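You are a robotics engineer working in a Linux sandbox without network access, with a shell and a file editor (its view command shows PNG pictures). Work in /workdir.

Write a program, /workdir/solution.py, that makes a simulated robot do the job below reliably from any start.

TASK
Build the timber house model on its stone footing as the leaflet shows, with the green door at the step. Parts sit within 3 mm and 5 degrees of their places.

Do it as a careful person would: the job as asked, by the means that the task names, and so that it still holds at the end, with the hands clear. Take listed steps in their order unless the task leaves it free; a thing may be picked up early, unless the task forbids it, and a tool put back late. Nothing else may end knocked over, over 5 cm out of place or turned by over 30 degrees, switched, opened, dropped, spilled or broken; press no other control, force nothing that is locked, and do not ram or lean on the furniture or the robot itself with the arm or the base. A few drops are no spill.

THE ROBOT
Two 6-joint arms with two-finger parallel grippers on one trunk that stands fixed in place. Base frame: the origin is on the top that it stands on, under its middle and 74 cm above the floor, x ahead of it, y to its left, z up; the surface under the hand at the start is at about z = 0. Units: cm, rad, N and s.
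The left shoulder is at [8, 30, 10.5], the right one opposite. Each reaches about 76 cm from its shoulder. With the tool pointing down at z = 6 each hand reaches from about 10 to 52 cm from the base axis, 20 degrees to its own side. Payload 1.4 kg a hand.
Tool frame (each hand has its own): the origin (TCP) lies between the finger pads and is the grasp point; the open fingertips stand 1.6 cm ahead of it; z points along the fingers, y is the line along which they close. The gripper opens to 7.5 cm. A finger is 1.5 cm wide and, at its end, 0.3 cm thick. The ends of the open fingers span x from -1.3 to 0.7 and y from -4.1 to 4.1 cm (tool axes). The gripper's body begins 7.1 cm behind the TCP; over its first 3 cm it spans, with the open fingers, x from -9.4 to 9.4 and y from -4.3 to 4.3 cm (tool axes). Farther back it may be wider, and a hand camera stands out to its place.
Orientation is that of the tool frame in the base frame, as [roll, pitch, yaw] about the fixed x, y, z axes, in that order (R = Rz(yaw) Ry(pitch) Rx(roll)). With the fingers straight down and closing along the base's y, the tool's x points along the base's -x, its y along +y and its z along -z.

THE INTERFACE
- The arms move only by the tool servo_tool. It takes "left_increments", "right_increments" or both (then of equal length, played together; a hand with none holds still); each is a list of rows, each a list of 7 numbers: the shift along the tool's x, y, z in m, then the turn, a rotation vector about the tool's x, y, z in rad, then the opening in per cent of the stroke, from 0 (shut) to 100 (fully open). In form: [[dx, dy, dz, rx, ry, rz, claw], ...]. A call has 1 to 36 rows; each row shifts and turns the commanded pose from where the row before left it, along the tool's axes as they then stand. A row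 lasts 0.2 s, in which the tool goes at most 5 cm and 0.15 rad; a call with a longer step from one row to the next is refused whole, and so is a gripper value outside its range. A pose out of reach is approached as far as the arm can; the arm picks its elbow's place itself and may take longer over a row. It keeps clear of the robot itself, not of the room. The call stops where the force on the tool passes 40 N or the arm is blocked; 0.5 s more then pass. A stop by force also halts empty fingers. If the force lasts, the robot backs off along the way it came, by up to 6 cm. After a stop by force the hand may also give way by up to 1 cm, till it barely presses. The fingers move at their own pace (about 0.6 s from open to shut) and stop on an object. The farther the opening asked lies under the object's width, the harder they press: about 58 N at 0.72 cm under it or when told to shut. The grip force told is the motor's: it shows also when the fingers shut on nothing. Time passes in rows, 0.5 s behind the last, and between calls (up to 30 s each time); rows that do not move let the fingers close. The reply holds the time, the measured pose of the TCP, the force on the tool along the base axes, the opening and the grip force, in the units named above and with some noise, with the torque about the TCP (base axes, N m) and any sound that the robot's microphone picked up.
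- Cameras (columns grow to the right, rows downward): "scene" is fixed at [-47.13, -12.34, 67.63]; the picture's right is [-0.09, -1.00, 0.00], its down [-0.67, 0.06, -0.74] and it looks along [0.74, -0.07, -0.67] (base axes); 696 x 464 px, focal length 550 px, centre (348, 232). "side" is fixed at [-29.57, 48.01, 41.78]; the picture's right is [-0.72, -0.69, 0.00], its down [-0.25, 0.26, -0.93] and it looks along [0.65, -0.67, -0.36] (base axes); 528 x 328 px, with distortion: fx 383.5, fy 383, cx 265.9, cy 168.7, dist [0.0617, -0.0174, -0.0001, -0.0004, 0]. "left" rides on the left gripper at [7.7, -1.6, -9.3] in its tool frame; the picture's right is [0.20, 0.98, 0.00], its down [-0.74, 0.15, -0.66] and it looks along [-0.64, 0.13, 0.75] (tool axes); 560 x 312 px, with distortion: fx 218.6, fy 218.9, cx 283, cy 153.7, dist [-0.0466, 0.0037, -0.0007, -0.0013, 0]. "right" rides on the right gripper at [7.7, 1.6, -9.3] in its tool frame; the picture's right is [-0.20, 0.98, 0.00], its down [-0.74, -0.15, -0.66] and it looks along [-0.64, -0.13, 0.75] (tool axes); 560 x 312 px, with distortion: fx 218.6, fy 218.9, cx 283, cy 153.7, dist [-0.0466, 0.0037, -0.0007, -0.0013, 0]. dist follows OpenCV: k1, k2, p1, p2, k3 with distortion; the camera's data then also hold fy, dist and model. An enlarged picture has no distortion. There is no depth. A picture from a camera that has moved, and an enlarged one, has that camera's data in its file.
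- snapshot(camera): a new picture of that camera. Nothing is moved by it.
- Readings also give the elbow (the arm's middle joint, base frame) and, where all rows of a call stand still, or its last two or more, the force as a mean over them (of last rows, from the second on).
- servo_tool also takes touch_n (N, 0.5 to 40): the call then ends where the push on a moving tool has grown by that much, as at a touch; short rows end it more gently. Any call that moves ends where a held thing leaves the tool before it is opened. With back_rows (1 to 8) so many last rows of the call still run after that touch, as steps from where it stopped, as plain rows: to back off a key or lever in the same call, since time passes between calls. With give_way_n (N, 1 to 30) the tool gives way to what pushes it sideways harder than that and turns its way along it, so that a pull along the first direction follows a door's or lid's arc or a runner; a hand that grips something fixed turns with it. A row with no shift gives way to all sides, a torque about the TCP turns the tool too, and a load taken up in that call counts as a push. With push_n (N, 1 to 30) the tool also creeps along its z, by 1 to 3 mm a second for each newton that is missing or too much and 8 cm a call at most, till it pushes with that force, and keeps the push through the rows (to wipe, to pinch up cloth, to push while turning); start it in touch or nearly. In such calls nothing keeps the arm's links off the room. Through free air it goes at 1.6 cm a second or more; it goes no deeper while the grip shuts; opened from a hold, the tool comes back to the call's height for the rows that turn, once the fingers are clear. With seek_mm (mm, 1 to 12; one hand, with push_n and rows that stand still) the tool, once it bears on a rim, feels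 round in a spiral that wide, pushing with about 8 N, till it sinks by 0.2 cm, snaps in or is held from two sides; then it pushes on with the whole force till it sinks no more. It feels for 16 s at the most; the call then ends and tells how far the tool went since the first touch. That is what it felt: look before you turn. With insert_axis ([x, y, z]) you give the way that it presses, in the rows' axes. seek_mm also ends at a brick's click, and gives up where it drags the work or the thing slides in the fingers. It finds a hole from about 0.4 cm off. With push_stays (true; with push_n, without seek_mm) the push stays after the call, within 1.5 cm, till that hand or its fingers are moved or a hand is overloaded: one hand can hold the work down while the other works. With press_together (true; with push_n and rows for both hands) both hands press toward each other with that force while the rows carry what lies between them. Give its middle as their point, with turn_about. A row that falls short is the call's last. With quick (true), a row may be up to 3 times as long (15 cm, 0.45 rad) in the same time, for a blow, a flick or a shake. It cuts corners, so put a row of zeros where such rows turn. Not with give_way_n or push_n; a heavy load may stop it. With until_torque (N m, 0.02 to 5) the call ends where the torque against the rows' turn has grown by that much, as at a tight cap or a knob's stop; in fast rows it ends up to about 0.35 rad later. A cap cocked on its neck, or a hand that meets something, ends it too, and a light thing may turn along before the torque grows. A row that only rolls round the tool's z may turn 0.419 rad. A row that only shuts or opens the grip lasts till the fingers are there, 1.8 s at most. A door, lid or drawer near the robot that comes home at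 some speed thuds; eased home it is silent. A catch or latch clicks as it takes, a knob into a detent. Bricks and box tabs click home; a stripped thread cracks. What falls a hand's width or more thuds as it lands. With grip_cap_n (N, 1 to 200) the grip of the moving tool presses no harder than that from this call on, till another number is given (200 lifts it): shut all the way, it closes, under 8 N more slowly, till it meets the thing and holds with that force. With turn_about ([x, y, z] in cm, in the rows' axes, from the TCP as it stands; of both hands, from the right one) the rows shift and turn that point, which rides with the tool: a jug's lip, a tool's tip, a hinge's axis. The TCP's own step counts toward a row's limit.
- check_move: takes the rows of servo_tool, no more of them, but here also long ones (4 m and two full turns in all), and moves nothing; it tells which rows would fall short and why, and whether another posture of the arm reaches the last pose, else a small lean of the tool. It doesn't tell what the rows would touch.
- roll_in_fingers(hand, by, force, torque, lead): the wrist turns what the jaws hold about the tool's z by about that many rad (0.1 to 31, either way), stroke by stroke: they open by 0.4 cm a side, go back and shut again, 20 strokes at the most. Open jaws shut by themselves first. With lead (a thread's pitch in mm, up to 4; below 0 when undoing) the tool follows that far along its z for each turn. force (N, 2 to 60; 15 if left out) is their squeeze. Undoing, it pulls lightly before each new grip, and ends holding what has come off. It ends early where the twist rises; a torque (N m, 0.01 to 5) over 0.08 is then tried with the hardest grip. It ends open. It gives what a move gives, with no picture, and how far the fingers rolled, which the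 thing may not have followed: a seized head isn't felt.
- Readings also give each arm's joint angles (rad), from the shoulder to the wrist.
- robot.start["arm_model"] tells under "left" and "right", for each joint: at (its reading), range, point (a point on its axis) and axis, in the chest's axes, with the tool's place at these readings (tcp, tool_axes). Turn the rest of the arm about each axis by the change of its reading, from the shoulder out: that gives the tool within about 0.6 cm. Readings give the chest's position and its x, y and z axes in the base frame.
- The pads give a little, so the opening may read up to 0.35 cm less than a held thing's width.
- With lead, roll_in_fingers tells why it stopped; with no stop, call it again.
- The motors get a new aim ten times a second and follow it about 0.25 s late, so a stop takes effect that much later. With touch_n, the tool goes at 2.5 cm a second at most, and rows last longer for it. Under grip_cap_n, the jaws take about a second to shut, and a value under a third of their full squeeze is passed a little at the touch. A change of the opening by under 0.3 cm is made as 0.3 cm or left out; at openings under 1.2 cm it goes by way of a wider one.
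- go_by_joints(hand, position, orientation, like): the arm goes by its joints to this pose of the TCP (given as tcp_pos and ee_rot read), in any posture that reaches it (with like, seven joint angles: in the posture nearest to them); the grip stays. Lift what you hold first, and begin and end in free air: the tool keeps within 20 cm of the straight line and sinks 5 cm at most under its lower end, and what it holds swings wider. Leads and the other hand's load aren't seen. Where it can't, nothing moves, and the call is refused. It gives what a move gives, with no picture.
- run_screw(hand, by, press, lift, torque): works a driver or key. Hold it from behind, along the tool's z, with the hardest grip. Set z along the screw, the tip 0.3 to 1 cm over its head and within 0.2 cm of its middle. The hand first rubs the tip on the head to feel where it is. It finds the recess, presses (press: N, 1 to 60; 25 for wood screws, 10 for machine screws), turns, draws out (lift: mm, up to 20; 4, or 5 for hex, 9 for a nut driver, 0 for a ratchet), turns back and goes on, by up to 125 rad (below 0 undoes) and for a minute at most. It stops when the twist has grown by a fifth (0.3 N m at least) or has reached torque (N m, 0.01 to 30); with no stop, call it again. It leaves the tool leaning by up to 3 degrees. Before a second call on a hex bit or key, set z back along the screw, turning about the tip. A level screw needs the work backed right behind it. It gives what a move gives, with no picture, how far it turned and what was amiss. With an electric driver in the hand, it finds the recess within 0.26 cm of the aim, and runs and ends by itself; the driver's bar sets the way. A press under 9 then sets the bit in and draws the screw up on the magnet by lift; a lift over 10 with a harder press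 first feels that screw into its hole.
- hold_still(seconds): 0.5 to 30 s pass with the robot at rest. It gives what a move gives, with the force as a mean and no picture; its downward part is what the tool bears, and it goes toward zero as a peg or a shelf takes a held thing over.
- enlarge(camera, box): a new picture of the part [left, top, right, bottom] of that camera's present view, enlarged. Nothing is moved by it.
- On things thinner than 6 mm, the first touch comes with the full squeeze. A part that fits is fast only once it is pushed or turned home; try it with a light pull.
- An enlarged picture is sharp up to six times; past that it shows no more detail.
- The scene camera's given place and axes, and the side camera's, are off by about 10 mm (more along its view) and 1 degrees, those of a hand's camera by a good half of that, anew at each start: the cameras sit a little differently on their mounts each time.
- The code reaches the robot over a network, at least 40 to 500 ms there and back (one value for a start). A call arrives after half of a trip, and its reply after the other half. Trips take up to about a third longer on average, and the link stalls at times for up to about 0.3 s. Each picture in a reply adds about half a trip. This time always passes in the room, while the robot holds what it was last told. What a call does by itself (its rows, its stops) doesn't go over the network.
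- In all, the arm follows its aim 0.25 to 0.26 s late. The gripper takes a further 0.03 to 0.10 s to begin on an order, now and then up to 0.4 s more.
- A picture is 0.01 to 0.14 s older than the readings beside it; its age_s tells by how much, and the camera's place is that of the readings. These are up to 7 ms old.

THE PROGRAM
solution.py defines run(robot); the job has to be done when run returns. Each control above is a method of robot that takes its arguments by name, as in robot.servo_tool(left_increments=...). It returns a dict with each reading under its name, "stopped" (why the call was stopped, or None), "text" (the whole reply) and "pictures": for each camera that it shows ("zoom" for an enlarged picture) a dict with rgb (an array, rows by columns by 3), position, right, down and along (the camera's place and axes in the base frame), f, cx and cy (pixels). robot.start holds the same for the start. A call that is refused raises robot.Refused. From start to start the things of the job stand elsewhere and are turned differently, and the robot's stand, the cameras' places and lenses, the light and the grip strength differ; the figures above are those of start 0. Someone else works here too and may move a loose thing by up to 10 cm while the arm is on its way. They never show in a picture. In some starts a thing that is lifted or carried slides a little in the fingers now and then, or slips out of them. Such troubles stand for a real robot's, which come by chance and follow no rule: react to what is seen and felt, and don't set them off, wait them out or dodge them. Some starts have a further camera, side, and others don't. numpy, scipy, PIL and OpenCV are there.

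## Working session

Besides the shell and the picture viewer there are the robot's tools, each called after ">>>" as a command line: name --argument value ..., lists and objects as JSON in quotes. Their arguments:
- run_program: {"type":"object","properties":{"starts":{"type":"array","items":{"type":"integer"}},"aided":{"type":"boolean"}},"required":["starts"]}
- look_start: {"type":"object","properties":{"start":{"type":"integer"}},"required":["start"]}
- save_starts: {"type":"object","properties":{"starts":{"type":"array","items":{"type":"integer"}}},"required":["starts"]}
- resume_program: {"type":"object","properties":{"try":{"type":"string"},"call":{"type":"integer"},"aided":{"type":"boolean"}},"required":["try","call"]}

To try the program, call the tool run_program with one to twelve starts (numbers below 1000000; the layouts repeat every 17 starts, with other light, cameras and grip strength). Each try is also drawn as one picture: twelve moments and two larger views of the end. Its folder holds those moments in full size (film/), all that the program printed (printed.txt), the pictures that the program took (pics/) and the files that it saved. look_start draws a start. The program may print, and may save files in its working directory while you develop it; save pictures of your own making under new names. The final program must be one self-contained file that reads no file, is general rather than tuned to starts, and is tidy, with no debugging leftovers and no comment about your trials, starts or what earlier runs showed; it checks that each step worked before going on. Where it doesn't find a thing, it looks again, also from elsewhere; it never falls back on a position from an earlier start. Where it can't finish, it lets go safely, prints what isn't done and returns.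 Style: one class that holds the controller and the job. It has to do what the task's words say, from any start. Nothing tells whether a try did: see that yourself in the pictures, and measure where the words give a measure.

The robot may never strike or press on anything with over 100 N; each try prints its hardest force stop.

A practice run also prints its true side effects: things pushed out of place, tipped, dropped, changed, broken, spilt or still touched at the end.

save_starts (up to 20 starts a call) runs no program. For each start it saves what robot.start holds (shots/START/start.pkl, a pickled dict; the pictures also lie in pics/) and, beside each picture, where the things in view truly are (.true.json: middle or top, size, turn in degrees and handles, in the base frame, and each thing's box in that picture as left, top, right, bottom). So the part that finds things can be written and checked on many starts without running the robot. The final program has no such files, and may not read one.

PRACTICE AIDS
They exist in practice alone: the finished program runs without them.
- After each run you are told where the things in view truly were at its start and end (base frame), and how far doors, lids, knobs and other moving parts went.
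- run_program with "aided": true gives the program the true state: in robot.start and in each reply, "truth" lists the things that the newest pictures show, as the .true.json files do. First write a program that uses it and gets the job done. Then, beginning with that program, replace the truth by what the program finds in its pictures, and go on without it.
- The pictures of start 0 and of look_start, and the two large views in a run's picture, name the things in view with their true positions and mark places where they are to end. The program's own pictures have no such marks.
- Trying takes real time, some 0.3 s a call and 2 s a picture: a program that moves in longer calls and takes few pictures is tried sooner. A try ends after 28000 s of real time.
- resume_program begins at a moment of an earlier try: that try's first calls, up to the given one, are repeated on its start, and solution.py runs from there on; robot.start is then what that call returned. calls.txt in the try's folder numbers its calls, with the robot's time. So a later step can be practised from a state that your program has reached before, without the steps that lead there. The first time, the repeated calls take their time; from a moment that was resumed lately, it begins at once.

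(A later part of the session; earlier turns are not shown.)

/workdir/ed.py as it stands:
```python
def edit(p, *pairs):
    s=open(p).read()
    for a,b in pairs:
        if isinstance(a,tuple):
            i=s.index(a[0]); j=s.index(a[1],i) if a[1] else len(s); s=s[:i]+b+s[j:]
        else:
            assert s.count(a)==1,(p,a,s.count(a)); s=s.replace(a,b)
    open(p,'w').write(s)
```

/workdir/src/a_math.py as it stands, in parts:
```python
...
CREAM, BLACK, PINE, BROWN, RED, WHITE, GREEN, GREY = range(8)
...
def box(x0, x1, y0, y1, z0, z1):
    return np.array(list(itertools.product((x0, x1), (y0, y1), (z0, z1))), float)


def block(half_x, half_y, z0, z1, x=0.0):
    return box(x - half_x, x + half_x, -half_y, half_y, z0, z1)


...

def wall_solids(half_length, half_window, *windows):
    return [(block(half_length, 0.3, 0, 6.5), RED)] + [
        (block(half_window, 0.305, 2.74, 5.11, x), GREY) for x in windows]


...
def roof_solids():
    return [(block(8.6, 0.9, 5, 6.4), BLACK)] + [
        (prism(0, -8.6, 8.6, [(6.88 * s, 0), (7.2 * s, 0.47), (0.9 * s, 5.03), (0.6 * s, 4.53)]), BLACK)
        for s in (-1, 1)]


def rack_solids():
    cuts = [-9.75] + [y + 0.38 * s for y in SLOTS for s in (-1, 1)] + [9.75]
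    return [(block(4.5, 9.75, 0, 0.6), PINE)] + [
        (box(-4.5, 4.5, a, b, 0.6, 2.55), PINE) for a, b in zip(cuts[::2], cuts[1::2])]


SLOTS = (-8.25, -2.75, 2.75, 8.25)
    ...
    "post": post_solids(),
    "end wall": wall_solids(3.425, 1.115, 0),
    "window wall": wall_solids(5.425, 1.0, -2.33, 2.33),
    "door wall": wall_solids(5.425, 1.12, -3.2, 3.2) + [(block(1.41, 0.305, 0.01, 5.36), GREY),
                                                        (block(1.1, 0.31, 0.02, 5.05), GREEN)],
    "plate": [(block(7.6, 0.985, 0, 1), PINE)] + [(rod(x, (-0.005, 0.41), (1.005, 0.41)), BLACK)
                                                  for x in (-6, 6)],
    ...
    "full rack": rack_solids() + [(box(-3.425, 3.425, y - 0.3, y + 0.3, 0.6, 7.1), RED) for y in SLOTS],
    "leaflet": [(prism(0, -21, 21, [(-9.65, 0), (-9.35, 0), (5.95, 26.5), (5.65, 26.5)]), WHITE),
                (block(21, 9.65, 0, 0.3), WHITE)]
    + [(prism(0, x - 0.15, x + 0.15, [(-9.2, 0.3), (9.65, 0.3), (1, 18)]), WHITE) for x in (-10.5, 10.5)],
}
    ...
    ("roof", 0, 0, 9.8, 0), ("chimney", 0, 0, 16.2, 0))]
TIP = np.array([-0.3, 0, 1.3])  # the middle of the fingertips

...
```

```bash
cd /workdir && for d in runs/018* runs/022*; do echo $d $(stat -c '%y' $d/start.pkl | cut -c12-19) $(ls -l --time-style=+%T $d | awk '{print $6}' | sort | sed -n '2p;$p' | tr '\n' ' ') $(tail -1 $d/printed.txt); done; ls runs/022_start2 | grep -v '^d[0-9]'; ./lg 022_start2 150 | grep -n -E "PLAN|TROUBLE|REVIEW|STOPPED|SOUND|picked|=== call" | tail -22 | cut -c1-220
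```

```text
runs/018_start14 07:50:41 00:00:00 08:00:02 END troubles 5 call 479 clock 1079 cpu 239
runs/018_start15 07:50:38 00:00:00 08:07:59 END troubles 0 call 907 clock 1635 cpu 388
runs/018_start17 07:50:24 00:00:00 07:53:08 END troubles 5 call 181 clock 440 cpu 170
runs/018_start2 07:51:11 00:00:00 07:54:03 END troubles 5 call 265 clock 524 cpu 167
runs/018_start3 07:50:25 00:00:00 08:11:46 END troubles 2 call 939 clock 1645 cpu 528
runs/018_start8 07:50:46 00:00:00 08:09:57 END troubles 0 call 906 clock 1537 cpu 484
runs/022_start11 08:54:38 00:00:00 09:00:50 END troubles 9 call 338 clock 652 cpu 271
runs/022_start14 08:55:04 00:00:00 09:18:51 END troubles 3 call 1127 clock 2250 cpu 474
runs/022_start17 08:54:23 00:00:00 09:21:58 END troubles 5 call 1317 clock 2255 cpu 662
runs/022_start2 08:54:11 00:00:00 09:06:03 END troubles 11 call 734 clock 1092 cpu 274
calls.txt
film
film.png
grooves.txt
log.pkl
log.txt
pics
printed.txt
solution.py
start.pkl
views.pkl
173:PLAN 8 door wall pick left 5.6 [38.1 53.3  0.6] direct 
177:   picked -0.62 0.53 
179:=== call 681 clock 996 cpu 264 [d122 c681] err [-0.23  0.07  0.06] yaw -0 tilt 1.8/2
180:REVIEW rack [39.1 45.1 -0. ] 
181:   STOPPED stopped in row 9 (left hand): the held thing left the tool; the commanded pose is now the measured one | clock: 1012.5 ; left_tcp_pos: [23.
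182:   SOUND ['heard: thud'] 
183:TROUBLE the left arm was stopped: stopped in row 9 (left hand): the held thing left the tool; the commanded pose is now the measured one 
184:   SOUND ['heard: thud'] 
185:=== call 692 clock 1017 cpu 264 
186:REVIEW rack [39.1 45.1 -0. ] 
189:REVIEW door wall [26.7 47.8 32.7] 
194:TROUBLE no grasp brings the door wall to its place 
195:=== call 730 clock 1083 cpu 272 
196:TROUBLE no grasp brings the door wall to its place 
197:=== call 731 clock 1085 cpu 272 
198:TROUBLE no grasp brings the door wall to its place 
199:=== call 732 clock 1087 cpu 273 
200:TROUBLE no grasp brings the door wall to its place 
201:=== call 733 clock 1089 cpu 273 
202:TROUBLE no grasp brings the door wall to its place 
203:=== call 734 clock 1092 cpu 274 
204:TROUBLE no grasp brings the door wall to its place 
```

```bash
cd /workdir && cp -r src /tmp/src_v3 && cat > /tmp/e.py <<'EOF'
import sys; sys.path.insert(0,'/workdir')
from ed import edit
edit('/workdir/src/a_math.py',
("""def wall_solids(half_length, half_window, *windows):
    return [(block(half_length, 0.3, 0, 6.5), RED)] + [
        (block(half_window, 0.305, 2.74, 5.11, x), GREY) for x in windows]
""","""def wall_solids(half_length, *windows):
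    return [(block(half_length, 0.3, 0, 6.5), RED)] + [(block(1.12, 0.305, 2.44, 5.09, x), GREY) for x in windows]
"""),
("[(6.88 * s, 0), (7.2 * s, 0.47), (0.9 * s, 5.03), (0.6 * s, 4.53)]","[(7.17 * s, 0), (7.18 * s, 0.62), (0.9 * s, 5), (0.6 * s, 4.53)]"),
("""    cuts = [-9.75] + [y + 0.38 * s for y in SLOTS for s in (-1, 1)] + [9.75]
    return [(block(4.5, 9.75, 0, 0.6), PINE)] + [
        (box(-4.5, 4.5, a, b, 0.6, 2.55), PINE)""","""    cuts = [-9.85] + [y + 0.38 * s for y in SLOTS for s in (-1, 1)] + [9.85]
    return [(block(4.48, 9.85, 0, 0.6), PINE)] + [
        (box(-4.48, 4.48, a, b, 0.6, 2.2), PINE)"""),
("wall_solids(3.425, 1.115, 0)","wall_solids(3.425, 0)"),
("wall_solids(5.425, 1.0, -2.33, 2.33)","wall_solids(5.425, -2.2, 2.2)"),
("""wall_solids(5.425, 1.12, -3.2, 3.2) + [(block(1.41, 0.305, 0.01, 5.36), GREY),
                                                        (block(1.1, 0.31, 0.02, 5.05), GREEN)],""",
"""wall_solids(5.425, -3.2, 3.2) + [(block(1.41, 0.305, 0.01, 5.33), GREY),
                                                  (block(1.1, 0.31, 0.02, 5.04), GREEN)],"""),
("(-0.005, 0.41), (1.005, 0.41)","(-0.005, 0.425), (1.005, 0.425)"),
("(-9.35, 0), (5.95, 26.5)","(-9.3, 0), (6, 26.5)"),
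("for x in (-10.5, 10.5)","for x in (-10.7, 10.7)"),
("IN_SLOT","IN_SLOT") if False else ("TIP = np.array([-0.3, 0, 1.3])","TIP = np.array([-0.3, 0, 1.3])"),
)
EOF
python3 /tmp/e.py; sed -n '/FOUND/,$p' runs/022_start2/log.txt | grep -n -B14 "REVIEW rack" | head -40 | cut -c1-200; ./lg 022_start14 200 | grep -B6 -A3 -E "TROUBLE|Error" | cut -c1-210 | head -70
```

```text
164-=== call 408 clock 602 cpu 178
165-PLAN 11 window wall pick left 7.5 [39.5 42.6  0.6] direct
166-      [d69 c416] err [-0.12  0.05 -0.06] yaw 1 tilt 0.1/0
167-   hover 20.3 0.91
168-      [d70 c417] err [-0.09  0.06 -0.06] yaw 1 tilt 0.1/0
169-   hover 16.9 0.95
170-      steered 0.11 [ 2. -6. 10. -7. -1. -5.]
171-   doubt [('rack', 19, 0.15)]
172-      [d71 c419] err [-0.1   0.06 -0.06] yaw 1 tilt 0.1/0
173-   hover 18.2 0.95
174-      steered 0.1 [ 2. -5.  9. -7. -1. -6.]
175-   picked -0.1 0.53
176-      [d72 c425] err [-0.15  0.02 -0.  ] yaw -0 tilt 0.9/1
177-=== call 425 clock 626 cpu 181
178:REVIEW rack [39.2 45.3 -0. ]
--
242-   misfit [0.07 9.14 0.27] 42.2 0.86 [ 1.2 -0.6  0.8]
243-   doubt [('rack', 25, 0.12)]
244-      [d96 c541] err [-0.09  0.01  0.06] yaw -0 tilt 0.3/0
245-   misfit [0.07 7.01 0.31] 38.2 0.85 [ 1.5 -0.6  0.6]
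246-   doubt [('rack', 23, 0.15)]
247-      [d97 c546] err [-0.07  0.01 -0.02] yaw -0 tilt 0.3/0
248-   misfit [0.09 5.83 0.3 ] 35.3 0.84 [ 1.3 -0.8  1.3]
249-      [d98 c551] err [-0.1  -0.    0.01] yaw -0 tilt 0.1/0
250-   misfit [0.07 4.16 0.11] 30.1 0.83 [ 0.3 -0.9  0.8]
251-      [d99 c556] err [-0.1  -0.01 -0.04] yaw 0 tilt 0.3/0
252-   misfit [0.07 0.01 0.28] 19.1 0.7 [-0.7 -0.4  4.4]
253-      [d100 c562] err [-0.07 -0.02 -0.05] yaw -0 tilt 0.3/0
254-   released [ 0.07  0.01 -0.   -0.    0.   -0.  ] 41.1 0.82
255-=== call 562 clock 826 cpu 235
256:REVIEW rack [39.2 45.3  0. ]
--
259-   -> True [39.1 45.4  0. ] [-0. -0.  1.]
260-PLAN 9 end wall pick left 7.4 [38.8 48.1  0.6] direct
261-      [d102 c580] err [-0.12  0.02 -0.06] yaw 1 tilt 0.1/0
262-   hover 17.9 0.95
263-      [d103 c581] err [-0.1   0.02 -0.06] yaw 1 tilt 0.0/0
264-   hover 11.5 0.87
265-      steered 0.12 [  2.  -2.   7. -12.   4.   4.]
266-   doubt [('rack', 24, 0.21)]
   picked -0.05 1.96 
=== call 184 clock 435 cpu 135 [d26 c184] err [-0.03  0.04 -0.03] yaw -0 tilt 0.4/0
PLAN 14 post place right 3.9 [ 2.1 -9.   6.8] direct 
   misfit [0.44 3.33 0.78] 16.3 0.92 [-0.5 -0.1 -0.4] [d28 c193] err [-0.02 -0.05  0.03] yaw -0 tilt 0.5/0
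   misfit [0.07 1.74 0.24] 20.3 0.78 [0.7 0.1 0.1] [d29 c198] err [-0.1   0.04  0.04] yaw -0 tilt 0.1/0
   misfit [0.16 1.24 0.65] 19.4 0.87 [-0.1  1.6  6.8] [d30 c202] err [-0.02 -0.06  0.04] yaw -0 tilt 0.6/1
TROUBLE the post does not go in 
=== call 204 clock 474 cpu 139 
PLAN 14 post place right 1.4 [ 37.  -13.5   3.9] direct 
   misfit [0.11 3.24 0.46] 32.6 0.93 [ 0.   1.2 -0.8] [d32 c213] err [-0.02  0.01  0.04] yaw 0 tilt 0.4/1
--
   misfit [0.07 2.44 0.19] 47.8 0.84 [1.9 1.6 1.5] [d159 c839] err [-0.01  0.06 -0.06] yaw -0 tilt 0.2/0
   misfit [0.07 1.14 0.1 ] 40.7 0.84 [1.1 0.5 0.5] [d160 c843] err [-0.    0.06 -0.06] yaw -0 tilt 0.1/0
   misfit [0.05 0.01 0.11] 40.3 0.88 [1.9 1.9 1.4] [d161 c847] err [-0.05  0.01 -0.09] yaw -0 tilt 0.0/0
   released [ 0.05  0.02 -0.02  0.   -0.   -0.  ] 73.5 0.89 [d162 c853] err [-0.04  0.02 -0.02] yaw -0 tilt 0.3/0
=== call 853 clock 1593 cpu 304 
PLAN 2 roof pick right -4.6 [ 66.1 -30.1   0. ] [ 32. -37.] 
TROUBLE the right arm was stopped: it fell short 
=== call 859 clock 1621 cpu 314 
PLAN 2 roof pick right -7.1 [ 66.1 -30.1   0. ] [ 32. -37.] 
   hover 16.6 0.42 [d163 c865] err [ 0.1  -0.13 -0.02] yaw -1 tilt 0.0/0
--
   doubt [('roof', 78, 0.7)] 
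   follow 19.2 (np.float64(26.2), array([ 0.05,  0.03, -0.16,  0.01,  0.  ,  0.  ])) [d181] err [-0.04 -0.02 -0.04] yaw 0 tilt 11.5/12
   misfit [ 0.26  8.32 11.49] 77.7 0.79 [ 0.1  0.2 -0.6] [d182 c960] 
   misfit [ 0.29  8.28 11.47] 83.8 0.78 [-0.6  0.  -0.6] [d183 c970] err [-0.01 -0.01  0.02] yaw -1 tilt 11.5/12
   misfit [ 0.3   8.45 11.78] 83.3 0.77 [ 0.7 -1.3 -0.4] [d184 c980] err [ 0.03  0.03 -0.02] yaw -0 tilt 11.8/13
   misfit [ 0.24  8.38 11.62] 83.0 0.8 [ 0.2 -0.3 -0.5] [d185 c990] err [ 0.01 -0.04  0.02] yaw 0 tilt 11.6/12
TROUBLE the roof does not line up 
=== call 991 clock 1965 cpu 426 
PLAN 2 roof place right -0.2 [ 29.7 -13.2  18.2] direct 
   misfit [ 0.26  8.28 11.55] 74.3 0.82 [-0.2 -0.4 -0.6] [d187 c1001] err [-0.   -0.02  0.02] yaw 0 tilt 11.5/12
--
    if not self.try_travel(arm, goal, *beyond): 
           ~~~~~~~~~~~~~~~^^^^^^^^^^^^^^^^^^^^ 
  File "solution.py", line 1052, in try_travel 
    self.play(arm, self.paced(arm, self.readings_for(arm, np.array(corners)))) 
    ~~~~~~~~~^^^^^^^^^^^^^^^^^^^^^^^^^^^^^^^^^^^^^^^^^^^^^^^^^^^^^^^^^^^^^^^^^ 
  File "solution.py", line 916, in play 
    raise RuntimeError(f"the {arm.name} arm was stopped: {reply['stopped'] or 'it fell short'}") 
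RuntimeError: the right arm was stopped: it fell short 
 
```

```bash
cd /workdir && head -c 600 runs/022_start14/calls.txt; echo; sed -n '853,862p' runs/022_start14/calls.txt | cut -c1-260; tail -5 runs/022_start14/calls.txt | cut -c1-260
```

```text
1 3.4 s servo_tool
2 6.8 s servo_tool
3 7.3 s enlarge
4 8.1 s enlarge
5 9.0 s check_move
6 14.2 s servo_tool
7 14.6 s enlarge
8 15.6 s check_move
9 19.0 s servo_tool
10 19.5 s enlarge
11 20.2 s check_move
12 24.2 s servo_tool
13 24.9 s check_move
14 29.9 s servo_tool
15 30.4 s enlarge
16 31.4 s check_move
17 37.5 s servo_tool
18 38.0 s enlarge
19 38.8 s check_move
20 42.8 s servo_tool
21 50.0 s check_move
22 55.0 s servo_tool
23 55.5 s enlarge
24 56.6 s check_move
25 63.8 s servo_tool
26 64.3 s enlarge
27 65.0 s check_move
28 70.6 s servo_tool
29 72.2 s check_move
30 77.2 s servo_tool
31 77.7 
853 1596.0 s enlarge
854 1607.0 s check_move
855 1612.6 s servo_tool
856 1614.5 s servo_tool
857 1615.4 s check_move
858 1619.4 s servo_tool
859 1621.4 s hold_still
860 1652.8 s servo_tool
861 1653.2 s check_move
862 1655.0 s servo_tool
1123 2244.0 s enlarge
1124 2244.8 s enlarge
1125 2245.5 s enlarge
1126 2246.7 s check_move
1127 2250.0 s servo_tool
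```

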